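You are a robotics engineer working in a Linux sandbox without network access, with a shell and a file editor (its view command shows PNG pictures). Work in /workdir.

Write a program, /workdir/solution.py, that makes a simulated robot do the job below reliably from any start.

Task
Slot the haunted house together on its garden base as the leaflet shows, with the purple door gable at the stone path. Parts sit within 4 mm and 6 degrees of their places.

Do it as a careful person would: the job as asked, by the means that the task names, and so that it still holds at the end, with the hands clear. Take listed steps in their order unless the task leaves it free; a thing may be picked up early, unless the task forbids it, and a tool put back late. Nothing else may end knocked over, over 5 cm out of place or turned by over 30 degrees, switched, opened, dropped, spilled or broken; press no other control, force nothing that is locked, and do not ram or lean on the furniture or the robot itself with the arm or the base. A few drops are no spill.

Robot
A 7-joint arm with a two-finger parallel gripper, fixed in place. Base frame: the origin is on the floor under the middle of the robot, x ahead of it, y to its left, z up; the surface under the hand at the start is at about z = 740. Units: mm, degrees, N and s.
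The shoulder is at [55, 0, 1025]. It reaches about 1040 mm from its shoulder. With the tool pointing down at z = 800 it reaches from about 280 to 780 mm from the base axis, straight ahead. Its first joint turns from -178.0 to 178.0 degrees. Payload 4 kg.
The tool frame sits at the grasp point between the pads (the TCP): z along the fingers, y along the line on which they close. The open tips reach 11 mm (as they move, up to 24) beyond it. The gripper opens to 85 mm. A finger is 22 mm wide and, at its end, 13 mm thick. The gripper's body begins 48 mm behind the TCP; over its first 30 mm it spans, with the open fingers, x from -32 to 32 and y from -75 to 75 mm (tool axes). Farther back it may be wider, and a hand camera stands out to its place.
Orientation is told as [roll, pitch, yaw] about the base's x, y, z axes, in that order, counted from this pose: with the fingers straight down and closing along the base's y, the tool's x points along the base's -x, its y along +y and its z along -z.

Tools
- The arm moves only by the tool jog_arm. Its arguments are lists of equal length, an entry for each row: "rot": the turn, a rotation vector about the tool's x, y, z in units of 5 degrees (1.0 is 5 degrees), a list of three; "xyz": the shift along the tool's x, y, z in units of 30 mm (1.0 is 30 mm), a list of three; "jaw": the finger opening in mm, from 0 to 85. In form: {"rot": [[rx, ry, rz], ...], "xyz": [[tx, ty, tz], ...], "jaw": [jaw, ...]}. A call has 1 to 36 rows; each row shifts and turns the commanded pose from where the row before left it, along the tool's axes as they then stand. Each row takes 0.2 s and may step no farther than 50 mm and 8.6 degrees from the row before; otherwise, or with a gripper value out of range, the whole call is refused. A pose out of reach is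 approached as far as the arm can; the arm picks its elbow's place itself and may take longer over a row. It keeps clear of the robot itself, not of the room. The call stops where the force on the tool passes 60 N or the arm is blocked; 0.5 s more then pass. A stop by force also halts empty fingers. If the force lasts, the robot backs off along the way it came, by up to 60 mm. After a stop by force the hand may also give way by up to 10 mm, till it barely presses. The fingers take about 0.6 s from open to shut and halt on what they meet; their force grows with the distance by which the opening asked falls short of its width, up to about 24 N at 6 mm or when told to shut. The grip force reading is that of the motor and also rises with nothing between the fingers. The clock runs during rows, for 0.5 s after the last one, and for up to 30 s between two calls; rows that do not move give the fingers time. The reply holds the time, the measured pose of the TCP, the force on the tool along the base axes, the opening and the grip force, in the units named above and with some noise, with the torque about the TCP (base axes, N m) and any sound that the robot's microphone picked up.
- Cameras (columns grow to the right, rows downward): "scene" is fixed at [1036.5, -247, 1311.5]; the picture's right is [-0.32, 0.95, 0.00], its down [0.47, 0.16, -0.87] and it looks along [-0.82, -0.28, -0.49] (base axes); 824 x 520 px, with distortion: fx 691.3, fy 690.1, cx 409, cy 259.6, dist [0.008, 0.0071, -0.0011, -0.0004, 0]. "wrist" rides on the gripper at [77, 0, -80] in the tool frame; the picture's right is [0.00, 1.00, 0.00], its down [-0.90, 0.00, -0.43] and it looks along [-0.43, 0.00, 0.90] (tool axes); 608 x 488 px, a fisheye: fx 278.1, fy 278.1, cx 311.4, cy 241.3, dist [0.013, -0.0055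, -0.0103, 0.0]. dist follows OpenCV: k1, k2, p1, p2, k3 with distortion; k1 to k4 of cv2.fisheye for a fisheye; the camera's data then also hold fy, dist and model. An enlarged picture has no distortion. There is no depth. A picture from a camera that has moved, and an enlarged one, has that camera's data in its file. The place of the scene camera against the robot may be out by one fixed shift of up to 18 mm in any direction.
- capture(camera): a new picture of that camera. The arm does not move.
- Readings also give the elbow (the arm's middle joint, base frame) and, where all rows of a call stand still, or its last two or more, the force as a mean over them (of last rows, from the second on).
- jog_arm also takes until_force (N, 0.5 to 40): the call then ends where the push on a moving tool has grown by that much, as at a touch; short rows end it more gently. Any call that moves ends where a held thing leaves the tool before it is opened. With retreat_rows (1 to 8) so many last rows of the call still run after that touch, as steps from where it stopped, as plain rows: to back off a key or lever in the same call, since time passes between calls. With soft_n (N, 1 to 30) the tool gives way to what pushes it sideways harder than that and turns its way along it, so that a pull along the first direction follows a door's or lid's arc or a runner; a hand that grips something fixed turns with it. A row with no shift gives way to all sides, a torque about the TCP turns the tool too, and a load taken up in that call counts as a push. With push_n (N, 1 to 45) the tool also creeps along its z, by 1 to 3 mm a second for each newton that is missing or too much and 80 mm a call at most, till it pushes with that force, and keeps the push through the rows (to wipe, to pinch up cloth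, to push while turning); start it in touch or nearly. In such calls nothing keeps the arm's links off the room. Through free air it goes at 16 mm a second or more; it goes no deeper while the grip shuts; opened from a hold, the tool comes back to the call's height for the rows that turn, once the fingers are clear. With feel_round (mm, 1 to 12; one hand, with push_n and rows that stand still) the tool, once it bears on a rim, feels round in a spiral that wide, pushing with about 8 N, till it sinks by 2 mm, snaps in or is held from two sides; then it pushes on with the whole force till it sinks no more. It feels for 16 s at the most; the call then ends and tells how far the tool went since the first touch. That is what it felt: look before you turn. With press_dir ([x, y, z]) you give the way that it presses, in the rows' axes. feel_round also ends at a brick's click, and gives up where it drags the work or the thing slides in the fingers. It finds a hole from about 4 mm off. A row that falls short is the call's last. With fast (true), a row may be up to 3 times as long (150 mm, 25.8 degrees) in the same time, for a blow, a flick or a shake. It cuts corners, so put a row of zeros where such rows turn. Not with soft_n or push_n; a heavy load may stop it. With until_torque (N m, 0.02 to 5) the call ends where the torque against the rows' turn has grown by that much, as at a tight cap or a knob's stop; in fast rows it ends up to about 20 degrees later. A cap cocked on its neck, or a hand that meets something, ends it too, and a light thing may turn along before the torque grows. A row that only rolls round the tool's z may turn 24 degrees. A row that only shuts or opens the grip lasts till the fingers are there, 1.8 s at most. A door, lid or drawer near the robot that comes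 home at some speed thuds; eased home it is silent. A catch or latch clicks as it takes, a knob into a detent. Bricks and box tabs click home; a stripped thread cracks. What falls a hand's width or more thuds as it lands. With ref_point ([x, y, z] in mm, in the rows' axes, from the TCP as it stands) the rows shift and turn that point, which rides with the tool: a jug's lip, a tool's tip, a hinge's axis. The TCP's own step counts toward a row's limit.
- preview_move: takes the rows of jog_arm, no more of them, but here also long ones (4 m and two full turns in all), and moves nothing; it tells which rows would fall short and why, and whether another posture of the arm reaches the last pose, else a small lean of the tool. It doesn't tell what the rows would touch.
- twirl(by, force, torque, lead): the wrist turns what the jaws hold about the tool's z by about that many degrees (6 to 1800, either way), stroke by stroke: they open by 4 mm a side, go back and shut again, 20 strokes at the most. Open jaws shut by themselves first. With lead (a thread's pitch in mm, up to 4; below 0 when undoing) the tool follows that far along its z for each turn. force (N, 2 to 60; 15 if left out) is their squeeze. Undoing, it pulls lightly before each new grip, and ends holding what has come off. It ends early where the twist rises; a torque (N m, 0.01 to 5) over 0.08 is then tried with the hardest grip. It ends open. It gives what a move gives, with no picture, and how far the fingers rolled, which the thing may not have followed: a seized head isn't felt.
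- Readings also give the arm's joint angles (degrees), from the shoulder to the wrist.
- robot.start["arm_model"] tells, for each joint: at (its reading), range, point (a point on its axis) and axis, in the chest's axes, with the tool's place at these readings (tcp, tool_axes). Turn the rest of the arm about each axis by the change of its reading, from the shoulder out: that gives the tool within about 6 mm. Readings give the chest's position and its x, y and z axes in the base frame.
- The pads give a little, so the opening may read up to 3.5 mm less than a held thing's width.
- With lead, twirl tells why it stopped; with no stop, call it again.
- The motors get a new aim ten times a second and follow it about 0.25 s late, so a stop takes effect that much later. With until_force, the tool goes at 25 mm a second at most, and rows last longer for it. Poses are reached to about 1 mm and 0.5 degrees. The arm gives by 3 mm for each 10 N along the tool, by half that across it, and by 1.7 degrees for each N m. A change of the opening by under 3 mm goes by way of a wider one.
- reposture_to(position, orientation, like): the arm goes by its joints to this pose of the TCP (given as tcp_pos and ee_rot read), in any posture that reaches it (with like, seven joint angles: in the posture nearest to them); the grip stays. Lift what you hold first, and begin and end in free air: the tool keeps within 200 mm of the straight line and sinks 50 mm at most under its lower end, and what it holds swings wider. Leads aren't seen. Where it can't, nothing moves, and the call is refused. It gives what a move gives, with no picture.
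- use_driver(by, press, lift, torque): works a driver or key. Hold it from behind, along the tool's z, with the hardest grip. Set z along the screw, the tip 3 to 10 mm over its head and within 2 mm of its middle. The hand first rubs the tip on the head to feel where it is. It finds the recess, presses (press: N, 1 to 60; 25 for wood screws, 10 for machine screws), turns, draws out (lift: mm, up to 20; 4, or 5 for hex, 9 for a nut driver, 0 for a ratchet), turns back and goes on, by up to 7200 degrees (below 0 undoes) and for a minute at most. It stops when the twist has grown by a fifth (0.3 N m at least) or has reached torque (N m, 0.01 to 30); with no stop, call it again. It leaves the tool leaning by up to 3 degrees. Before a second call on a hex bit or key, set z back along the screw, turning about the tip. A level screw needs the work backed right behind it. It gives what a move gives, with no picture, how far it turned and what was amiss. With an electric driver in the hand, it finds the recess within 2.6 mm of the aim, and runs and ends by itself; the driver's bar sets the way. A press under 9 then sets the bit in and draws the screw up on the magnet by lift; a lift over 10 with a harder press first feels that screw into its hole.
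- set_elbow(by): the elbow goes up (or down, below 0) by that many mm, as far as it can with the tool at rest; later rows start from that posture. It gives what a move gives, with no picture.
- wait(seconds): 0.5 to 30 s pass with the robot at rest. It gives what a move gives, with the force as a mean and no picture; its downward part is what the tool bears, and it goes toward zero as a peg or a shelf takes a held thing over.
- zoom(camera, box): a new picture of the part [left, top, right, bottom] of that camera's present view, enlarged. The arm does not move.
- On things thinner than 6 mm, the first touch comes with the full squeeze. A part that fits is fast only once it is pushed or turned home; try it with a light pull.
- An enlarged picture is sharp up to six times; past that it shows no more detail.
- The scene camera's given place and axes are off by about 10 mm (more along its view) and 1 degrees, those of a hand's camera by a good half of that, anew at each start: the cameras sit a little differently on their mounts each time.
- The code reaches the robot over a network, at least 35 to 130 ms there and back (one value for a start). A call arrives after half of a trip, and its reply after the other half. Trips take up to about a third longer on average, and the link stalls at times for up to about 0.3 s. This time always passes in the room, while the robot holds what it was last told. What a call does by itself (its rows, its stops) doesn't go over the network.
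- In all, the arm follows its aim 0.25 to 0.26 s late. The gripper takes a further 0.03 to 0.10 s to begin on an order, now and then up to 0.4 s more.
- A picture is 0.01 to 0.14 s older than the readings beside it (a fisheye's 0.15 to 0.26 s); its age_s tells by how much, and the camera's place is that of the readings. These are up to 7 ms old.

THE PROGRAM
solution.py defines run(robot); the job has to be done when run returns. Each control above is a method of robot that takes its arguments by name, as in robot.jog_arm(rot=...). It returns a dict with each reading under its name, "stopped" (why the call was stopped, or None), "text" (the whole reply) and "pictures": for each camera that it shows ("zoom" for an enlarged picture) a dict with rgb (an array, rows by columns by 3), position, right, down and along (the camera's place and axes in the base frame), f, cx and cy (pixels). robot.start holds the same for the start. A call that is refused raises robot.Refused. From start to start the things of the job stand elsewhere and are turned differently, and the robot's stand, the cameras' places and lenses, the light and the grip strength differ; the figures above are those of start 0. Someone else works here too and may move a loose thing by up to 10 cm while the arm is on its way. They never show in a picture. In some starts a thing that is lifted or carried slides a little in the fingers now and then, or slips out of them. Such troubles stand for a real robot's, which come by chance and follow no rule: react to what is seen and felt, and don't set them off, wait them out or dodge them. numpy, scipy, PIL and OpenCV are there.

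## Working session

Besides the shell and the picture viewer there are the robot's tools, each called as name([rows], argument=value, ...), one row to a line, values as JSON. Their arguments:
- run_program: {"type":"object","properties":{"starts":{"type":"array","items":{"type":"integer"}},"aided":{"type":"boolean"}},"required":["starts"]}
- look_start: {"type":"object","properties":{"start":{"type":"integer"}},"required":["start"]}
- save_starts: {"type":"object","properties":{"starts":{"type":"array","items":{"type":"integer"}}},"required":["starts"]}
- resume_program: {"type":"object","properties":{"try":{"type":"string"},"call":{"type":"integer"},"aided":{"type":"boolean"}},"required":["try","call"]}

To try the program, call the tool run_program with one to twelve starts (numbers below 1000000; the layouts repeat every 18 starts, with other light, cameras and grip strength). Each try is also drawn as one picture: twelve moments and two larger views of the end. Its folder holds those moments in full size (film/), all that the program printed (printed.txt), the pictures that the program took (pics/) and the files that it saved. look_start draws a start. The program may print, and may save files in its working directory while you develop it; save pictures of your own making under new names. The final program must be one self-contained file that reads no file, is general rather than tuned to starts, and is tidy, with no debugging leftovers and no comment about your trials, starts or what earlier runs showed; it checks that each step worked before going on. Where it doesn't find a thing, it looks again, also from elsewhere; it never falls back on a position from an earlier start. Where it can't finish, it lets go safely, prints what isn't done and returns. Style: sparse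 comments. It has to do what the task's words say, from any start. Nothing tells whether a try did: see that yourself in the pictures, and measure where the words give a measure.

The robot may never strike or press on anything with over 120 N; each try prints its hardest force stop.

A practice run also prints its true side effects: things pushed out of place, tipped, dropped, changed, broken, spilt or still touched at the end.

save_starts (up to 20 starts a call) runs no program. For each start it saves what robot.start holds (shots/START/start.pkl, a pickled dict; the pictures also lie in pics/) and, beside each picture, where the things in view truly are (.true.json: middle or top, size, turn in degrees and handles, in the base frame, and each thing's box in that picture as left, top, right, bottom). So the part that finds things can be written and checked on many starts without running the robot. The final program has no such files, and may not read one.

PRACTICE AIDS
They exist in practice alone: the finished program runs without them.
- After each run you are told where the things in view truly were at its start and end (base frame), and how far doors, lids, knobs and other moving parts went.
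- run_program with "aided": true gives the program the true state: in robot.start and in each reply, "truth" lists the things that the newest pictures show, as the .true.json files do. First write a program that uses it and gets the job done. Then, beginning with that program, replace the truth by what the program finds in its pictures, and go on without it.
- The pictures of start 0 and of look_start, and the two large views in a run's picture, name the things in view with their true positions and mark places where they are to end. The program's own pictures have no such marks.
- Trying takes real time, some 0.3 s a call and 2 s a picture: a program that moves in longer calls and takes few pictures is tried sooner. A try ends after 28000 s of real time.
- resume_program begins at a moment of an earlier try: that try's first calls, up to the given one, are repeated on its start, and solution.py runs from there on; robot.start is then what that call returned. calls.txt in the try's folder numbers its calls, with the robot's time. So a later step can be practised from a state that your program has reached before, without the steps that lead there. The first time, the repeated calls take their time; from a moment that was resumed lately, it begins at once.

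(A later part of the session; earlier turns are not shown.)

```bash
cd /workdir; cat dev/job.py | sed -n 1,520p
```

```text
# ---------------------------------------------------------------- grasps and places

Grasp = namedtuple('Grasp', 'tool width opening way')
Place = namedtuple('Place', 'stand local depth stage')
FACES, EDGES, SCOOP = range(3)
SEATED, RACKED, LOOSE = range(3)
COST = SCORE = itemgetter(0)

STEPS = ['window gable', 'door gable', 'side', 'side', 'roof', 'ghost', 'tree']
RACKS = [[('window gable', 75, 0), ('tree', 0, 0), ('side', -75, -11.5)],
         [('door gable', 75, 0), ('side', 0, -11.5), ('ghost', -75, 0)]]
HOUSE = flat(-28, 18, 0)
SEATS = {**{kind: [flat(x, y, 0)] for kind, (x, y, _) in SLOTS.items()},
         'roof': [HOUSE @ flat(0, 0, 55.9, yaw) for yaw in (0, 180)],
         'side': [HOUSE @ flat(x, 0, 0, yaw) for x in (-42, 42) for yaw in (90, -90)]}
SEAT_DEPTH = {'side': 80, 'roof': 8}
SLOT_DEPTH = 11.5
# Where the fingertips may reach to on a part's faces, and the point of the tool's z about which it leans.
GABLE_TIPS = [(0, 69, 6), (0, 107, 20), (22, 78, 25), (-22, 78, 25)]
TIPS = {'window gable': GABLE_TIPS, 'door gable': GABLE_TIPS, 'side': [(0, 41, 9), (0, 57, 20), (30, 50, 25), (-30, 50, 25)],
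        'roof': [(0, 69, 0)], 'ghost': [(0, 18, 6), (0, 41, 20)], 'tree': [(0, 37, 6), (0, 74, 20)]}
# Where a plate has edges for both pads: the middle, the way across, the width, and a shift for leaning fingers.
GABLE_SPANS = [(53.5, 35.4, 0, 70.7, -6.5), (-53.5, 35.4, 0, 70.7, 6.5), (0, -13.5, 90, 40, 7), (0, 83.2, 90, 79.4, -8)]
SPANS = {'window gable': GABLE_SPANS, 'door gable': GABLE_SPANS,
         'side': [(x, 35, 0, 70, -x / 10) for x in (0, 22, -22, 52, -52)],
         'ghost': [(0, 22, 0, 66.9, 0), (0, 8, 90, 34, -6), (0, 47, 90, 29.5, -6), (0, -13.5, 90, 22, 7)],
         'tree': [(0, 25, 90, 13.5, 0), (0, -13.5, 90, 22, 7)]}
EDGE_LEANS = (0, 28, -28, 44, -44)
SCOOP_SLOPE, SCOOP_RUN, OVERHANG = 40, 4, 21
FREE_SPOTS = {'base': [(0, 15), (30, -10), (60, -10), (85, -10), (10, -55), (-60, -55), (60, 62)],
              'rack': [(x, y) for x in (-35, 0, 35) for y in (-50, -37, 37, 50)]}


def grasps(part, way):
    """The holds of one sort: on the faces or the chimney, across the edges of a lying plate, or under its top end."""
    if way == FACES:
        width, most = 20 if part.kind == 'roof' else 4, 56 if part.fallen else 32
        return [Grasp(flat(x, 0, z + 25, yaw) @ DOWN @ pose((0, 0, pivot), (0, lean, 0)) @ pose((0, 0, -pivot)),
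                      width, width + (20 if part.stage == LOOSE else 28), way)
                for x, z, pivot in TIPS[part.kind][:None if part.stage == LOOSE else 1]
                for yaw in range(0, 360, 90 if part.kind == 'roof' else 180) for lean in range(-most, most + 1, 4)]
    if way == EDGES:
        holds = []
        for lean, (x, z, across, width, shift), face, yaw in product(EDGE_LEANS, SPANS.get(part.kind, []), (0, 180), (0, 180)):
            side, opening = np.sign(lean), min(width + 11, 85)
            spot = flat(x, 0, z) @ UPRIGHT @ flat(0, 0, 0, across) @ pose((shift * abs(side), 0, 0), (face, 0, 0))
            holds.append(Grasp(spot @ flat(0, 0, 0, yaw) @ pose((lean / 10 - 4.4 * side, 0, 2), (0, lean, 0))
                               @ pose((11 * side, 0, -tip_of(opening))), width, opening, way))
        return holds
    return [Grasp(flat(0, 0, part.corners[:, 2].max() - depth + 25, yaw) @ DOWN, 4, 22, way)
            for depth in (20, 14, 9.5) for yaw in (0, 180) if part.kind != 'roof']


def fingertips(frame, step):
    """Poses of the shut hand with its tips on the origin of a level frame."""
    return [frame @ flat(0, 0, 0, yaw) @ DOWN @ pose(turn=(0, lean, 0)) @ pose((0, 0, -tip_of(0)))
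            for yaw in range(0, 360, step) for lean in range(-36, 37, 12)]


def propped(part, T, share=1.0):
    """A lying plate's pose when it has been tipped about its foot, by this share of the way to the scoop's slope."""
    up = np.sign(T[2, 1])
    foot = np.array([0, -2 * up, part.corners[:, 2].min()])
    angle = share * (SCOOP_SLOPE - np.degrees(np.arcsin(T[2, 2])))
    return T @ pose(foot, (-up * angle, 0, 0)) @ pose(-foot)


def scooping(part, T, grasp, share):
    """The tool's pose, at its final slope, with the end of the lying plate between the pads."""
    end, final = (0, -2 * np.sign(T[2, 1]), part.corners[:, 2].max()), propped(part, T)
    return pose(carry(propped(part, T, share), end) - carry(final, end)) @ final @ grasp.tool


def way_in(part, T, grasp):
    """Where the open hand comes down on a part at T."""
    if grasp.way != SCOOP:
        return T @ grasp.tool
    under = propped(part, T)[:3, 1] * np.sign(T[2, 1]) * (grasp.opening - grasp.width) / 2
    return pose(under + SCOOP_RUN * T[:3, 2]) @ scooping(part, T, grasp, 0)


def shortfall(part, place):
    """How far a part's lowest point is from where a place would have it, in the stand's axes."""
    foot = foot_of(part, place)
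    return carry(inv(place.stand.T) @ part.T, foot) - carry(place.local, foot)


def foot_of(part, place):
    heights = carry(place.local, part.corners)[:, 2]
    return part.corners[heights < heights.min() + 1].mean(0)


class Part(Thing):
    def __init__(self, kind, local, rack=None):
        super().__init__(kind, local, rack)
        self.rack, self.slot, self.stage, self.fallen = rack, local, RACKED, False
        self.misses = self.laid = 0

    def sits_in(self, place, within=3):
        there = carry(place.stand.T @ place.local, self.corners)
        return norm(there - carry(self.T, self.corners)).max() < within


# ---------------------------------------------------------------- the job

LEVEL = [15, 15, 0, 0, 0, 10]
TRACE = []  #DEBUG


class Job:
    def __init__(self, robot):
        self.robot, self.arm, self.wrist = robot, Arm(robot), Camera()
        self.whole = View(robot.start['pictures']['wrist'], self.wrist)
        self.world, self.parts, self.table = [], [], 740.0
        self.base = self.back = self.lost = None
        self.chance = np.random.default_rng(0)
        self.held = self.grasp = self.origin = self.first_hold = None

    # -- looking

    def picture(self, points=None):
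        """A wrist picture: the whole view, or enlarged round these points."""
        blockers = hand_shape(self.arm.T, self.arm.now['opening'])
        if points is None:
            return View(self.robot.capture(camera='wrist')['pictures']['wrist'], self.wrist, blockers)
        size = self.whole.size
        uv = self.whole.project(points, self.arm.T @ self.arm.lens @ self.wrist.mount)
        low, high = np.clip([uv.min(0), uv.max(0)], size / 2 - 190, size / 2 + 190)
        half = max((high - low).max() / 2 + 8, 50)
        middle = np.clip((low + high) / 2, half, size - half)
        box = [int(v) for v in (*(middle - half), *(middle + half))]
        return View(self.robot.zoom(camera='wrist', box=box)['pictures']['zoom'], self.wrist, blockers)

    def close_up(self, thing, margin=10):
        points = np.vstack([carry(t.T, t.corners) for t in family(thing, self.world)])
        return self.picture(np.vstack([points + margin * d for d in np.r_[np.eye(3)[:2], -np.eye(3)[:2]]]))

    def overlook(self, centre, out, aside, twist, lean=0, height=205):
        """Takes the hand to a viewpoint, given along and across the line from the shoulder to centre."""
        ray = flat(*centre[:2], self.table + THICK, bearing(centre[:2] - self.arm.shoulder[:2]))
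        self.arm.travel(self.over(ray @ flat(out, aside, height, twist) @ DOWN @ pose(turn=(0, lean, 0)), REACH - 30))

    def place_by_colour(self, thing, views, centre, radius, turn=180, cell=4.0):
        """Shifts and turns a thing over the table to where its colours match best. Returns the score."""
        hinge, rows = thing.hinge, []
        for member in family(thing, self.world):
            some = patches(member.kind)
            if member is not thing:
                some = some[(some[:, 3] >= 0) & (some[:, 2] > 12)]
            rows.append(np.c_[carry(inv(hinge) @ member.T, some[:, :3]), some[:, 3]])
        found, score = search(views, np.vstack(rows), centre, hinge[2, 3], radius, turn, cell)
        thing.local = found @ inv(hinge) @ thing.T
        return score

    def refine(self, thing, views, spreads):
        for spread in spreads:
            vote(views, thing, self.world, spread)
        return fit(views, thing, self.world, LEVEL, [2, 1.5, 1, 1])

    def find(self, thing, views, centre, radius, turn):
        """Searches the views for a thing that has kept its height and tilt."""
        before = thing.T
        score, share = self.place_by_colour(thing, views, centre, radius, turn), self.refine(thing, views, (14, 5))
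        print(f'find {thing.kind} {score:.2f} {share:.2f}', vector_of(thing.T).round(1))  #DEBUG
        if score < 0.2 or share < 0.45:
            thing.local = before
        return thing.local is not before

    def seek(self, thing, radius, turn):
        """Looks for a thing from several viewpoints round its last known place."""
        centre = thing.T[:3, 3]
        for out, aside in [(-0.4, 0), (-0.3, 0.5), (-0.3, -0.5), (-0.8, 0), (0, 0.9), (0, -0.9)]:
            self.overlook(centre, out * radius, aside * radius, np.clip(self.arm.twist(self.arm.T), -90, 90), height=240)
            if self.find(thing, [self.picture()], centre, radius, turn):
                return
        raise Trouble(f'the {thing.kind} was not found')

    def relocate(self, thing):
        """Measures a thing on the table again. Returns whether it was seen from here, about where it was expected."""
        before = thing.T
        share = self.refine(thing, [self.close_up(thing)], (5,))
        print(f'  relocate {thing.kind} {share:.2f}', vector_of(inv(before) @ thing.T).round(2))  #DEBUG
        if share > 0.5:
            return True
        thing.local = before
        if not self.find(thing, [self.picture()], before[:2, 3], 140, 84):
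            self.seek(thing, 180, 84)
            return False
        return alike(before, thing.T)

    def reconcile(self, wide, close):
        """Measures the base from each viewpoint alone, and shifts the camera on the hand till they agree."""
        base, first, places = self.base, self.base.local, []
        for far, near in zip(wide, close):
            base.local = first
            self.place_by_colour(base, [far], first[:2, 3], 60, 6)
            fit([near], base, self.world, [10, 10, 15, 0, 0, 5], [12, 8, 4, 2])
            places.append(base.T[:3, 3])
        A = np.vstack([np.c_[-view.T[:3, :3], np.eye(3)] for view in close] + [np.c_[0.1 * np.eye(3), np.zeros((3, 3))]])
        x = np.linalg.lstsq(A, np.concatenate(places + [np.zeros(3)]), rcond=None)[0]
        self.wrist.mount, base.local = pose(x[:3]), flat(*x[3:], bearing(first[:, 0]))

    def calibrate(self):
        """Looks at the base from five viewpoints, to measure it and the camera's place on the hand together."""
        arm, base = self.arm, self.base
        centre, wide, close, tools = base.T[:3, 3], [], [], []
        stations = [(-110, 110, 100), (-85, 80, 0, 0, 180), (-40, 0, 0, 22), (-85, -80, 0, 0, 180), (-110, -110, -100)]
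        for station in stations[::1 if arm.twist(arm.T) > 0 else -1]:
            self.overlook(centre, *station)
            wide.append(self.picture())
            if not close:
                self.place_by_colour(base, wide, centre, 200)
            close.append(self.close_up(base, 20))
            tools.append(arm.T)
        arm.align(tools, [v.given for v in close])
        self.place_by_colour(base, wide, centre, 200)
        lawn = carry(base.T, [row[:3] for row in patches('base') if row[3] == COLOUR['green']])
        self.wrist.cast = np.median([tint(v.sample(v.project(lawn))) for v in wide], (0, 1)) - TINTS[COLOUR['green'], 0]
        self.reconcile(wide, close)
        share = fit(close, base, self.world, [20, 20, 15, 0, 0, 10], [12, 8, 4, 2, 1, 1], with_mount=True)
        print('calib', round(share, 2), vector_of(base.T).round(2), vector_of(self.wrist.mount).round(2), arm.offset.round(2), self.wrist.cast.round(2))  #DEBUG
        if share > 0.72:
            return wide
        self.wrist.mount, self.wrist.cast = np.eye(4), 0
        base.local = flat(*base.T[:2, 3], centre[2], bearing(base.T[:, 0]))
        return None

    def survey(self):
        """Finds the base, both racks with their parts, and the roof."""
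        arm, scene = self.arm, View(self.robot.start['pictures']['scene'], Camera())
        base = self.base = Thing('base', flat(0, 0, self.table + THICK))
        self.world.append(base)
        self.place_by_colour(base, [scene], arm.shoulder, 850, cell=8)
        arm.straighten()
        views = self.calibrate()
        for radius in (200, 500, 500):
            if not views:
                centre, views = base.T[:3, 3], []
                for aside in (-0.5, 0, 0.5):
                    self.overlook(centre, -150, aside * radius, 0, height=280)
                    views.append(self.picture())
                self.place_by_colour(base, views, centre, radius)
                views = self.calibrate()
        if not views:
            raise Trouble('the garden base was not found')
        self.table, centre = base.T[2, 3] - THICK, base.T[:3, 3]
        racks = [Thing('rack', pose(centre)) for _ in RACKS]
        groups = [[rack] + [Part(kind, flat(0, y, z), rack) for kind, y, z in load] for rack, load in zip(racks, RACKS)]
        for group in groups + [[Part('roof', flat(*centre[:2], self.table))]]:
            self.world += group
            if not self.find(group[0], views, centre, 450, 180):
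                self.seek(group[0], 450, 180)
        self.parts = [thing for thing in self.world if isinstance(thing, Part)]
        # The racks flank the base and the leaflet stands behind it.
        self.back = flat(*centre[:2], self.table, bearing(racks[0].T[:3, 3] - racks[1].T[:3, 3]))
        if carry(inv(self.back), arm.shoulder)[1] > 0:
            self.back = self.back @ flat(0, 0, 0, 180)

    def circle(self, centre, width):
        """Takes the hand to one viewpoint after another round a spot."""
        near = max(-190, 400 - norm(centre[:2] - self.arm.shoulder[:2]))
        for out, aside, lean in ((100, width, 10), (0, 0, 30), (100, -width, 10), (170, 0, 0)):
            yield self.overlook(centre, near + out, aside, 0, lean)

    def sightings(self, part, views, centre, radius):
        """The poses at which these views may show a part, the likeliest first."""
        rest = [thing for thing in self.world if thing is not part]
        known, fits, decoys, best = [thing for thing in rest if isinstance(thing, Part)], [], [], 0
        while best < 0.55 and len(decoys) < radius / 60:
            guesses = hunt(views, part.kind, known, self.relief(part), centre, radius, decoys)
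            guesses += [(guesses[0][0], place.stand.T @ place.local) for place in self.places(part) if not decoys]
            decoys.append(carry(guesses[0][1], part.middle))
            for score, part.local in guesses:
                share = fit(views, part, rest + [part], [8, 8, 8, 12, 12, 12], [6, 4, 3, 2, 1.5, 1])
< truncated lines 275-284 >
...in (150, 240, 400):
            views = [self.picture() for _ in self.circle(centre, 0.9 * radius)]
            for stand in self.world:
                before = stand.local
                if not isinstance(stand, Part) and self.refine(stand, views, (14, 5)) < 0.5:
                    stand.local = before
            for part.local in self.sightings(part, views, centre, radius)[:2]:
                self.world.append(part)
                if self.inspect(part):
                    self.lost = None
                    return
                self.world.remove(part)
        raise Stuck(f'the {part.kind} was not found again')

    def inspect(self, part):
        """Measures a loose part closely from all sides. Returns whether it is really there."""
        def match():
            return [fit(views, part, self.world, [s] * 3 + [2 * s] * 3, [s / 1.5, 2, 1, 1]) for s in (6, 3)][-1]

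        centre = np.r_[part.hinge[:2, 3], self.table - 2]
        views = [self.close_up(part, 15) for _ in self.circle(centre, 120)]
        share = match()
        if share < 0.6:
            first = share, part.local
            others = [(match(), part.local) for part.local in self.sightings(part, views, centre, 50)[:2]]
            share, part.local = max([first] + others, key=SCORE)
        print(f'inspect {part.kind} {share:.2f}', vector_of(part.hinge)[:3].round(1), part.T[:3, 1:3].T.round(2).tolist())  #DEBUG
        hook(self, part)  #DEBUG
        if share < 0.5:
            return False
        part.stage, part.fallen = LOOSE, True
        for place in self.places(part):
            if part.sits_in(place):
                part.parent, part.local, part.stage = place.stand, place.local, place.stage
                break
        return True

    # -- planning

    def relief(self, *skip):
        return Relief([thing for thing in self.world if thing not in skip], self.base.T[:3, 3], self.table)

    def room_for(self, T, opening, relief):
        """Whether the hand can come down to T."""
        return all(relief.gaps(carry(lifted(T, height), hand_points(opening))).min() > 0 for height in (2, 25, 50, 80))

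    def strain(self, T):
        """A cost that grows with the tool's tilt, towards the limits of the arm, and towards the leaflet."""
        stretch, twist, tilt = self.arm.stretch(T), abs(self.arm.twist(T)), tilt_of(T)
        _, behind, height = carry(inv(self.back) @ T, (0, 0, -self.arm.hand))
        return (1.5 * max(stretch - REACH + 25, 0) + 10 * max(stretch - REACH, 0) + 50 * (stretch > REACH)
                + 2 * max(330 - stretch, 0) + 0.05 * twist + 2 * max(twist - 140, 0) + 100 * max(twist - 170, 0)
                + 10 * max(self.arm.bend(T) - 110, 0) + 0.5 * tilt + 3 * max(tilt - 50, 0)
                + (tilt > 25) * max(behind - 80 - 0.4 * height, 0))

    def takes(self, part, T, way, relief):
        """The grasps of one sort that suit a part at T, with their costs."""
        if way == SCOOP and (abs(T[2, 0]) > 0.14 or not -0.05 < T[2, 2] < 0.6):
            return
        for k, grasp in enumerate(grasps(part, way)):
            take = way_in(part, T, grasp)
            if tilt_of(take) > 60 or part.stage == LOOSE and self.arm.stretch(take) > REACH:
                continue
            later = [scooping(part, T, grasp, share) for share in (0.3, 1) if way == SCOOP]
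            if all(self.room_for(P, grasp.opening, relief) for P in [take] + later):
                cost = self.strain(lifted(take, 20)) + self.chance.uniform(0, 25 * part.misses)
                if way == SCOOP:
                    cost += 0.1 * norm(carry(inv(self.back) @ take, (0, 0, -100))[:2])
                yield cost + k * (0.05 if way == FACES else 1) * (part.stage == LOOSE), grasp

    def places(self, part):
        """The slots in which a part can stand: its seats that are still free, and its place in the rack."""
        taken = [p.local[:3, 3] for p in self.parts if p.kind == part.kind and p.stage == SEATED and p is not part]
        flips = [flat(0, 0, 0, yaw) for yaw in ((0, 180) if part.fallen else (0,))]
        return ([Place(self.base, seat @ flip, SEAT_DEPTH.get(part.kind, SLOT_DEPTH), SEATED)
                 for seat in SEATS[part.kind] for flip in flips if all(norm(seat[:3, 3] - p) > 20 for p in taken)]
                + [Place(part.rack, part.slot @ flip, SLOT_DEPTH, RACKED) for flip in flips if part.rack])

    def ledges(self, part, way, relief):
        """Places where a plate can lie with its top end over an edge and be taken in this way, with their costs."""
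        lying = pose((0, OVERHANG, 2), (-90, 0, 0)) @ flat(0, 0, -part.corners[:, 2].max(), 180 * (part.T[2, 1] < 0)) @ flat(0, 0, 0, 180)
        foot = part.corners[(part.corners[:, 2] < part.corners[:, 2].min() + 1) & (abs(part.corners[:, 0]) < 35)]
        step = 12 if way == SCOOP else 30
        for stand, side in product([thing for thing in self.world if thing.kind in FREE_SPOTS], range(4)):
            along, out = stand.corners.max(0)[[side % 2, 1 - side % 2]]
            for x, yaw in product(np.linspace(8 - along, along - 8, int(2 * along / step)), step * np.arange(-3, 4)):
                place = Place(stand, flat(0, 0, 0, 90 * side) @ flat(x, out, 0, yaw) @ lying, 0, LOOSE)
                there = stand.T @ place.local
                if (abs(yaw) < 40 and relief.gaps(carry(there, 1.04 * foot)).max() < 5
                        and relief.gaps(carry(there, 1.04 * part.skin)).min() > -1):
                    costs = [cost for cost, _ in self.takes(part, there, way, relief)]
                    if costs:
                        yield min(costs) + 0.3 * abs(yaw), place

    def arch(self, a, b, part, hold, opening, relief):
        """How far above the line from a to b the hand and its load have to pass."""
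        points = np.vstack([hand_points(opening), carry(hold, part.skin[::3])])
        return 12 - min(relief.gaps(carry(T, points)).min() for T in self.arm.path(a, b, 10, eased=False))

    def lays(self, part, way, relief):
        """The holds by the edges, and the ledges, by which a lying plate can be got ready to be taken in this way."""
        takes = sorted(self.takes(part, part.T, EDGES, relief), key=COST)[:24]
        for later, place in sorted(self.ledges(part, way, relief), key=COST)[:60] if takes else []:
            for cost, grasp in takes:
                take, give = part.T @ grasp.tool, place.stand.T @ place.local @ grasp.tool
                if (tilt_of(give) < 50 and self.arm.stretch(give) < REACH and not alike(take, give)
                        and self.room_for(give, grasp.opening, relief)):
                    height = self.arch(take, give, part, inv(grasp.tool), grasp.opening, relief)
                    yield cost + later + self.strain(give) + 0.5 * height + 0.1 * norm((give - take)[:3, 3]), grasp, place

    def moves(self, part):
        """The grasps and places by which a part can be brought on, the easiest first."""
        relief, options, onward = self.relief(part), [], []
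        takes = [take for way in (FACES, SCOOP) for take in self.takes(part, part.T, way, relief)]
        for place, (cost, grasp) in product(self.places(part), takes):
            give = place.stand.T @ place.local @ grasp.tool
            if place.stage < part.stage and tilt_of(give) < 58 and self.room_for(give, grasp.opening, relief):
                onward.append(self.strain(raised(give, place.depth + 12)) + 40 * place.stage)
                if part.kind == 'roof':
                    cost += 2 * tilt_of(give) + 25 * abs(grasp.tool[0, 1])
                options.append((cost + onward[-1], grasp, place))
        if part.stage == LOOSE and part.laid < 8:
            for way, toll in ((SCOOP, 60), (EDGES, 220)):
                toll += min(onward, default=0) + 80 * part.laid
                options += [(cost + toll, grasp, place) for cost, grasp, place in self.lays(part, way, relief)]
        return sorted(options, key=COST)

    def drags(self, part):
        """Poses of the shut fingers on a loose part and shifts that take it towards open ground, with their costs."""
        def usable(T):
            return self.arm.stretch(T) < REACH and self.room_for(T, 0, relief)

        relief, skin = self.relief(part), carry(part.T, part.skin)
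        middle, downhill, tools = skin.mean(0), part.T[:3, 1] * np.sign(part.T[2, 1]), []
        for point in [middle] + [(middle + end) / 2 for end in skin[[*skin.argmin(0), *skin.argmax(0)]]]:
            spot = skin[(skin[:, 2] - 3 * norm((skin - point)[:, :2])).argmax()]
            tools += [(0.3 * self.strain(raised(T, 20)) + 0.5 * norm((spot - middle)[:2]), T)
                      for T in fingertips(pose(spot), 30) if usable(T)]
        tools.sort(key=COST)
        around = np.array([carry(flat(0, 0, 0, yaw), (r, 0, 0)) for yaw in range(0, 360, 5) for r in range(20, 90, 10)])
        for heading in range(0, 360, 15):
            open_for, fitting = 0, tools
            for length in range(10, 100, 10):
                shift = carry(flat(0, 0, 0, heading), (length, 0, 0))
                bumps = np.mean(relief.gaps(skin + shift) < -3)
                fitting = list(dropwhile(lambda tool: not usable(pose(shift) @ tool[1]), fitting))
                if bumps > 0.04 or not fitting or open_for > 1:
                    break
                ways = any(any(self.takes(part, pose(shift) @ part.T, way, relief)) for way in (EDGES, SCOOP, FACES))
                open_for = (open_for + 1) * ways
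                crowd = (middle[2] - skin[:, 2].min() - relief.gaps(middle + shift + around)).clip(0, 40).mean()
                stretch = self.arm.stretch(pose(middle + shift) @ DOWN)
                yield (fitting[0][0] + 1000 * bumps + 10 * crowd - 150 * open_for + abs(length - 35) - 50 * downhill @ shift / length
                       + max(stretch - REACH + 30, 340 - stretch, 0) + 0.1 * norm(middle + shift - self.base.T[:3, 3])
                       + self.chance.uniform(0, 10 * part.misses)), fitting[0][1], shift

    def plan(self, kind):
        """The part of this kind to handle next, with how to hold it and where to put it, if there is a way."""
        waiting = [p for p in self.parts if p.kind == kind and p.stage != SEATED]
        waiting, options = [p for p in waiting if p.stage == max(q.stage for q in waiting)], []
        for part in waiting:
            for cost, grasp, place in self.moves(part)[:15]:
                take, give = way_in(part, part.T, grasp), place.stand.T @ place.local @ grasp.tool
                if not part.fallen or self.arm.can_pass([self.over(take), self.arm.drawn_in(take, REACH), self.over(take),
                                                         self.over(give), self.arm.drawn_in(give, REACH)]):
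                    options.append((cost, part, grasp, place))
                    print(f'plan {kind} cost {cost:.0f} stage {part.stage}>{place.stage} on {place.stand.kind} way {grasp.way} {grasp.width} at', grasp.tool[::2, 3].round(), 'tilt', round(tilt_of(take)), round(tilt_of(give)), 'stretch', round(self.arm.stretch(take)), round(self.arm.stretch(give)), 'twist', round(self.arm.twist(take)), round(self.arm.twist(give)))  #DEBUG
                    break
        return min(options, key=COST)[1:] if options else (waiting[0], None, None)

    def over(self, T, limit=REACH - 8):
        """T, or the pose above it at which the hand and its load clear everything on the way there."""
        top = max([self.table + THICK + 122] + [carry(t.T, t.corners)[:, 2].max() for t in self.world if t is not self.held])
        points = np.array([(x, 0, z) for x, z in ((-11, 30), (11, 30), (95, -70))], float)
        if self.held:
            points = np.vstack([points, carry(self.held.local, self.held.corners)])
        hang = max(-(points @ P[2, :3]).min() for P in self.arm.path(self.arm.aim, T, 200, eased=False))
        return self.arm.drawn_in(raised(T, max(0, top + hang + 14 - T[2, 3])), limit)

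    # -- handling

    def approach(self, stand, local, rise):
        """Comes down to rise above a tool pose that is given on a stand. False if the stand has been moved."""
        arm, before = self.arm, stand.T
        arm.travel(self.over(lifted(stand.T @ local, rise)))
        if isinstance(stand, Part) and stand.stage == LOOSE:
            return True
        if not self.relocate(stand):
            if not alike(before, stand.T):
                return False
            arm.travel(self.over(lifted(stand.T @ local, rise)))
        goal = arm.drawn_in(lifted(stand.T @ local, rise), REACH)
        if arm.aim[2, 3] - goal[2, 3] < 8:
            return True
        if arm.creep(goal, 5):
            arm.move(raised(arm.aim, 15), 8)
        return self.relocate(stand)

    def draw_near(self, stand, T):
        """If the tool pose T on a stand is out of reach, slides the stand closer under the fingertips."""
        arm = self.arm
        if arm.stretch(T) <= REACH or stand.kind not in FREE_SPOTS:
            return False
        shift = arm.drawn_in(T, REACH - 6)[:3, 3] - T[:3, 3]
        spots = [spot for x, y in FREE_SPOTS[stand.kind] for spot in fingertips(flat(x, y, 0), 90)]
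        spots.sort(key=lambda s: self.strain(raised(stand.T @ s, 30)) + 0.3 * norm(s[:2, 3]))
        relief = self.relief(stand)
        spot = next((s for s in spots if self.room_for(stand.T @ s, 20, relief)), None)
        if spot is None or arm.stretch(stand.T @ spot) > REACH:
            raise Trouble(f'the {stand.kind} is out of reach')
        print('slide', stand.kind, shift.round(1), vector_of(spot @ inv(DOWN)).round())  #DEBUG
        arm.jaw = 0
        if self.approach(stand, spot, 70):
            if arm.creep(raised(stand.T @ spot, -5), 3, 4) and arm.T[2, 3] < (stand.T @ spot)[2, 3] + 6:
                goal = pose(shift * (1 + 3 / norm(shift))) @ arm.aim
                arm.jog([arm.aim] * 4 + arm.path(arm.aim, goal, max(2, norm(shift) / 30), eased=False), push_n=6)
                stand.local = pose(shift) @ stand.local
            arm.move(raised(arm.aim, 15), 8)
            arm.travel(self.over(arm.aim))
            self.relocate(stand)
        return True

    def headroom(self, part, T):
        """How far the tool has to rise from T for the fingertips to be well clear of a part."""
        return carry(inv(upward(T)) @ part.T, part.corners)[:, 2].max() + 36

    def reach_for(self, kind):
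        """Plans a move and brings the open hand over the part."""
        for _ in range(10):
            part, grasp, place = self.plan(kind)
            if not grasp:
                return part, None, None
            stand, take = part.parent or part, way_in(part, part.T, grasp)
            if (self.draw_near(place.stand, raised(place.stand.T @ place.local @ grasp.tool, place.depth + 12))
                    or self.draw_near(stand, raised(take, 20))):
                continue
            self.arm.jaw = grasp.opening
```

```bash
cd /workdir; sed -n 272,290p dev/job.py; echo ......; sed -n 520,773p dev/job.py
```

```text
            decoys.append(carry(guesses[0][1], part.middle))
            for score, part.local in guesses:
                share = fit(views, part, rest + [part], [8, 8, 8, 12, 12, 12], [6, 4, 3, 2, 1.5, 1])
                fits += [(share + score, part.local)] * int(share > 0.3)
                best = max(best, share)
                TRACE.append((share, score, part.local))  #DEBUG
            print(f'hunt {part.kind}', ' '.join(f'{a:.2f}+{b:.2f}' for a, b, _ in TRACE[-len(guesses):]))  #DEBUG
        return [T for _, T in sorted(fits, key=SCORE, reverse=True)]

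    def locate(self, part):
        """Finds a part that was dropped or is not as it was left, and notes how it stands or lies."""
        centre = np.r_[part.hinge[:2, 3], self.table - 2]
        for radius in (150, 240, 400):
            views = [self.picture() for _ in self.circle(centre, 0.9 * radius)]
            for stand in self.world:
                before = stand.local
                if not isinstance(stand, Part) and self.refine(stand, views, (14, 5)) < 0.5:
                    stand.local = before
            for part.local in self.sightings(part, views, centre, radius)[:2]:
......
            self.arm.jaw = grasp.opening
            if self.approach(stand, inv(stand.T) @ take, self.headroom(part, take)):
                return part, grasp, place
        raise Trouble(f'the {kind} could not be approached')

    def drag(self, part):
        """Slides a part that the hand has no room to take, under the fingertips."""
        arm, options = self.arm, list(self.drags(part)) if part.stage == LOOSE and part.misses < 8 else []
        if not options:
            raise Stuck(f'there is no room for the hand at the {part.kind}')
        _, T, shift = min(options, key=COST)
        print('drag', part.kind, len(options), round(_), shift.round(), vector_of(inv(part.hinge) @ T @ pose((0, 0, 25)) @ inv(DOWN)).round())  #DEBUG
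        part.misses, arm.jaw = part.misses + 1, 0
        arm.travel(self.over(lifted(T, 40)))
        if not arm.creep(lifted(T, 25), 4):
            arm.creep(lifted(T, -8), 1.5, 2)
        print('  touch', (arm.T - T)[:3, 3].round(1))  #DEBUG
        self.lose(part)
        if arm.T[2, 3] < T[2, 3] + 20:
            arm.jog([arm.aim] * 3 + arm.path(arm.aim, pose(shift) @ arm.aim, 1.1, eased=False), push_n=6)
            print('  dragged', (arm.T - T)[:3, 3].round(1), arm.now['contact_force'])  #DEBUG
            part.local = pose(shift) @ part.local
        arm.move(lifted(arm.aim, 25), 8)

    def pick(self, part, grasp):
        """Takes a part with the open hand that is over it, and lifts it a little."""
        arm, self.grasp, goal = self.arm, grasp, way_in(part, part.T, grasp)
        above = lifted(goal, 0 if grasp.way == FACES else 7)
        blocked = arm.creep(above, 6)
        if not blocked:
            arm.settle(above, within=0.8, tries=5)
            if grasp.way != FACES and arm.creep(lifted(arm.aim, -9), 2, 1):
                blocked = (inv(goal) @ arm.T)[2, 3] < -3 - part.misses
                arm.aim = lifted(arm.aim, max((tip_of(grasp.opening) - tip_of(grasp.width)) * goal[2, 2] - 0.7, 0))
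        print('  at grip', blocked, vector_of(inv(goal) @ arm.T).round(2), arm.now['contact_force'])  #DEBUG
        if not blocked and grasp.way == SCOOP:
            arm.follow([pose(-(SCOOP_RUN + 2) * part.T[:3, 2]) @ raised(goal, (arm.T - goal)[2, 3] + 0.5)])
            arm.grip(0)
            print('  pinch', arm.now['opening'], arm.now['gripper_force'], arm.now['contact_force'])  #DEBUG
            hook(self, part)  #DEBUG
            shift = pose(arm.aim[:3, 3] - scooping(part, part.T, grasp, 0.1)[:3, 3])
            arm.jog([shift @ scooping(part, part.T, grasp, share) for share in np.r_[0.15:1.05:12j]])
            part.local = arm.aim @ inv(grasp.tool)
        if not blocked:
            arm.grip(grasp.width - 9 if grasp.way == EDGES else 0)
        if blocked or not self.gripping():
            part.misses += 1
            self.lose(part)
            raise Trouble(f'the grip missed the {part.kind}')
        print('  grip', arm.now['opening'], arm.now['gripper_force'], arm.now['contact_force'])  #DEBUG
        self.held, self.origin = part, Place(part.parent, part.local, SLOT_DEPTH, part.stage)
        part.put(part.T, arm)
        self.square_in_pads()
        self.first_hold = part.local
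        self.measure_hold(moved=grasp.way == SCOOP)
        self.first_hold = part.local
        arm.creep(lifted(arm.aim, 17), 8, 4)
        self.measure_hold()
        if self.origin.stand and norm(carry(part.local @ inv(self.first_hold), (0, 0, 0))) > 8:
            raise Trouble(f'the {part.kind} slid in the fingers')

    def square_in_pads(self):
        """Puts the held part in the nearest pose that the flat pads allow."""
        hold = self.held.local
        k = np.argmax(abs(hold[1, :3]))
        square = np.cross(hold[:3, k] * np.sign(hold[1, k]), (0, 1, 0))
        centre = carry(hold, self.grasp.tool[:3, 3])
        self.held.local = pose(centre * (1, 0, 1), np.degrees(square)) @ pose(-centre) @ hold

    def gripping(self):
        return abs(self.arm.now['opening'] - self.grasp.width) < min(0.14 * self.grasp.width + 1.5, 6)

    def check_grip(self):
        if not self.gripping():
            raise Trouble(f'the {self.held.kind} slipped')

    def measure_hold(self, moved=True):
        """Measures where the part is in the fingers, allowing for a slide since it was gripped."""
        self.check_grip()
        arm, part, before = self.arm, self.held, self.held.T
        seen = carry(before, part.corners[(carry(part.local, part.corners)[:, 0] > 5) | (self.grasp.way == EDGES)])
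        view, holds = self.picture(np.vstack([seen, seen - (0, 0, 15)])), [part.local]
        hinge, reaches, within = upward(arm.T), [1.8, 1, 0.6, 0.5], 0.45
        if self.grasp.way == EDGES:
            hinge, slack, reaches = arm.T @ pose((0, 0, tip_of(self.grasp.width))), [2, 0.5, 1, 2, 4, 3], [4, 2, 1, 0.7]
        elif part.kind == 'roof':
            slack = [3] * 6
        else:
            slack, within = [0.3, 0.3, 3, 0.3, 0.3, 0.3] if moved else [1, 0.3, 0.2, 0.3, 0.3, 0.3], 0.1
        if moved and self.grasp.way != EDGES:
            bite = 25 - carry(self.first_hold, part.corners)[:, 2].min()
            holds = [inv(arm.T) @ lifted(arm.T, -slide) @ self.first_hold for slide in np.arange(-8, bite, 4)]
        aside = [pose((x, 0, 0)) @ hold for hold in holds for x in (-7, 7)]
        loose, fits = (np.maximum(slack, [4, 0, 4, 0, 6, 0]), [4, 2, 1, 0.5]), [(0.35, part.local)]
        for doubt, enough, guesses, freedom in ((0, 0.8, holds, (slack, reaches)), (0.06, 0.5, holds, loose), (0.15, 0, aside, loose)):
            for part.local in guesses:
                share = fit([view], part, self.world, *freedom, hinge, within=within)
                fits.append((share - doubt - 0.004 * norm(carry(part.T, part.middle) - carry(before, part.middle)), part.local))
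            share, part.local = max(fits, key=SCORE)
            if share > enough:
                break
        print(f'  hold {share:.2f}', len(fits), np.round([f[0] for f in fits][:16], 2), vector_of(inv(hinge) @ part.T @ inv(before) @ hinge).round(2))  #DEBUG
        hook(self, part)  #DEBUG

    def insert(self, place):
        """Lowers the held part into a place until it is both felt and seen to be at the bottom."""
        arm, part, stand = self.arm, self.held, place.stand
        nudges, near, doubt = [0, 0, 0.8, -0.8, 1.5, -1.5], False, 0
        for _ in range(10):
            self.check_grip()
            near = self.relocate(stand) if near else self.approach(stand, place.local @ inv(part.local), place.depth + 12)
            if not near:
                continue
            self.measure_hold()
            goal = stand.T @ place.local @ pose((0, nudges.pop(0), 0)) @ inv(part.local)
            entry = raised(goal, place.depth + 3)
            if arm.stretch(entry) > REACH + 4:
                raise Trouble(f'the place of the {part.kind} is out of reach')
            if not arm.creep(entry, 4):
                arm.settle(entry, carry(part.local, foot_of(part, place)))
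            print('  entry', shortfall(part, place).round(2), turn_of(inv(stand.T @ place.local) @ part.T).round(2))  #DEBUG
            bottom = raised(arm.aim, goal[2, 3] - arm.T[2, 3])
            touched = place.depth > 30 and arm.creep(raised(bottom, 12), 4, 3) or arm.creep(raised(bottom, -7), 4, 1.5)
            print('  down', touched, shortfall(part, place).round(2), arm.now['contact_force'])  #DEBUG
            if touched:
                near = self.relocate(stand)
                self.measure_hold()
                miss = shortfall(part, place)
                print('  seated', near, miss.round(2))  #DEBUG
                # The depth of the hold is seen least well, so a shortfall that repeats is put down to that.
                if near and norm(miss[:2]) < 3 + doubt / 2 and -7 < miss[2] < 5.5 + doubt:
                    return
                doubt = 3 if miss[2] < 8.5 else 0
            arm.move(raised(arm.aim, max(place.depth + 10 - shortfall(part, place)[2], 3)), 8)
            if not nudges:
                break
        raise Trouble(f'the {part.kind} would not go in')

    def release(self):
        arm, part = self.arm, self.held
        part.put(part.T, None)
        self.held = None
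        arm.grip(min(self.grasp.opening, arm.now['opening'] + 20))
        arm.move(arm.drawn_in(lifted(arm.aim, max(self.headroom(part, arm.aim) + 4, 10)), REACH), 15)

    def leave_in(self, place):
        """Lets go of the part and checks that it stays."""
        arm, part = self.arm, self.held
        self.release()
        part.parent, part.local, part.stage = place.stand, place.local, place.stage
        across = part.T[:3, 1] * np.sign(part.T[:3, 1] @ (arm.shoulder - part.T[:3, 3]))
        upright = flat(*part.hinge[:3, 3], bearing(arm.aim[:, 1]) + 90) @ DOWN
        arm.travel(self.over(pose(60 * across) @ (upright if tilt_of(arm.aim) > 33 else arm.aim)))
        self.relocate(place.stand)
        share = fit([self.close_up(part)], part, self.world, [1, 1, 1, 1.5, 1.5, 1], [3, 1.5, 1, 1])
        print(f'  check {share:.2f}', vector_of(inv(place.local) @ part.local).round(2))  #DEBUG
        if share > 0.45 and part.sits_in(place):
            part.local = place.local
        else:
            self.lose(part)

    def lay(self, place):
        """Carries a plate that is held by its edges low over the table, and lays it down."""
        arm, part = self.arm, self.held
        goal = place.stand.T @ place.local @ inv(part.local)
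        height = self.arch(arm.aim, goal, part, part.local, self.grasp.opening, self.relief(part))
        corners = [arm.aim, raised(arm.aim, height), raised(goal, height)]
        arm.follow([arm.drawn_in(T, REACH) for a, b in zip(corners, corners[1:]) for T in arm.path(a, b, 25)])
        arm.creep(raised(goal, 8), 4)
        arm.creep(raised(goal, -5), 2, 1.5)
        print('  laid', height, shortfall(part, place).round(2), arm.now['opening'])  #DEBUG
        self.release()
        part.laid += 1
        if not self.inspect(part):
            self.lose(part)

    def lose(self, part):
        part.put(part.T, None)
        self.world.remove(part)
        self.lost, self.held, part.stage = part, None, LOOSE

    def empty_hand(self):
        """Puts a part that is still held back where it came from, and takes the open hand up."""
        arm, part = self.arm, self.held
        if part and self.origin.stand and self.gripping():
            try:
                if norm(shortfall(part, self.origin)) > 4:
                    self.insert(self.origin)
                return self.leave_in(self.origin)
            except Trouble as trouble:
                print(f'Setting the {part.kind} down:', trouble)
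        if self.held and arm.now['opening'] > arm.jaw + 2:
            back = (self.origin.stand.T if self.origin.stand else np.eye(4)) @ self.origin.local @ inv(self.first_hold)
            arm.travel(self.over(back))
            arm.creep(arm.drawn_in(raised(back, -3), REACH), 4, 3)
            self.release()
            self.lose(part)
        elif self.held:
            self.lose(part)
        if self.grasp and arm.jaw < self.grasp.width:
            arm.grip(min(arm.now['opening'] + 20, 85))
        arm.travel(self.over(arm.aim))

    def undone(self):
        seated = [part.kind for part in self.parts if part.stage == SEATED]
        return [kind for i, kind in enumerate(STEPS) if STEPS[:i + 1].count(kind) > seated.count(kind)]

    def advance(self):
        """Does the next thing: a part that has gone astray is found and brought back first."""
        if self.held or self.lost:
            self.empty_hand()
        if self.lost:
            return self.locate(self.lost)
        part, grasp, place = self.reach_for(self.undone()[0])
        if not grasp:
            return self.drag(part)
        self.pick(part, grasp)
        if grasp.way == EDGES:
            return self.lay(place)
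        self.insert(place)
        self.leave_in(place)

    def assemble(self):
        setbacks = 0
        for _ in range(90):
            if not self.undone() or setbacks > 24:
                return
            try:
                self.advance()
            except Stuck:
                raise
            except Trouble as trouble:
                print('Setback:', trouble)
                setbacks += 1

    def withdraw(self):
        """Sets down what is held, and takes the hand clear."""
        for _ in range(3):
            try:
                self.empty_hand()
                return self.overlook(self.base.T[:3, 3], -150, 0, 0, height=260)
            except Trouble as trouble:
                print('Setback:', trouble)


def run(robot):
    job = Job(robot)
    try:
        job.survey()
        job.assemble()
    except Trouble as trouble:
        print('Stopped:', trouble)
    job.withdraw()
    print('Not in place: ' + ', '.join(job.undone()) if job.undone() else 'The house is together.')
```

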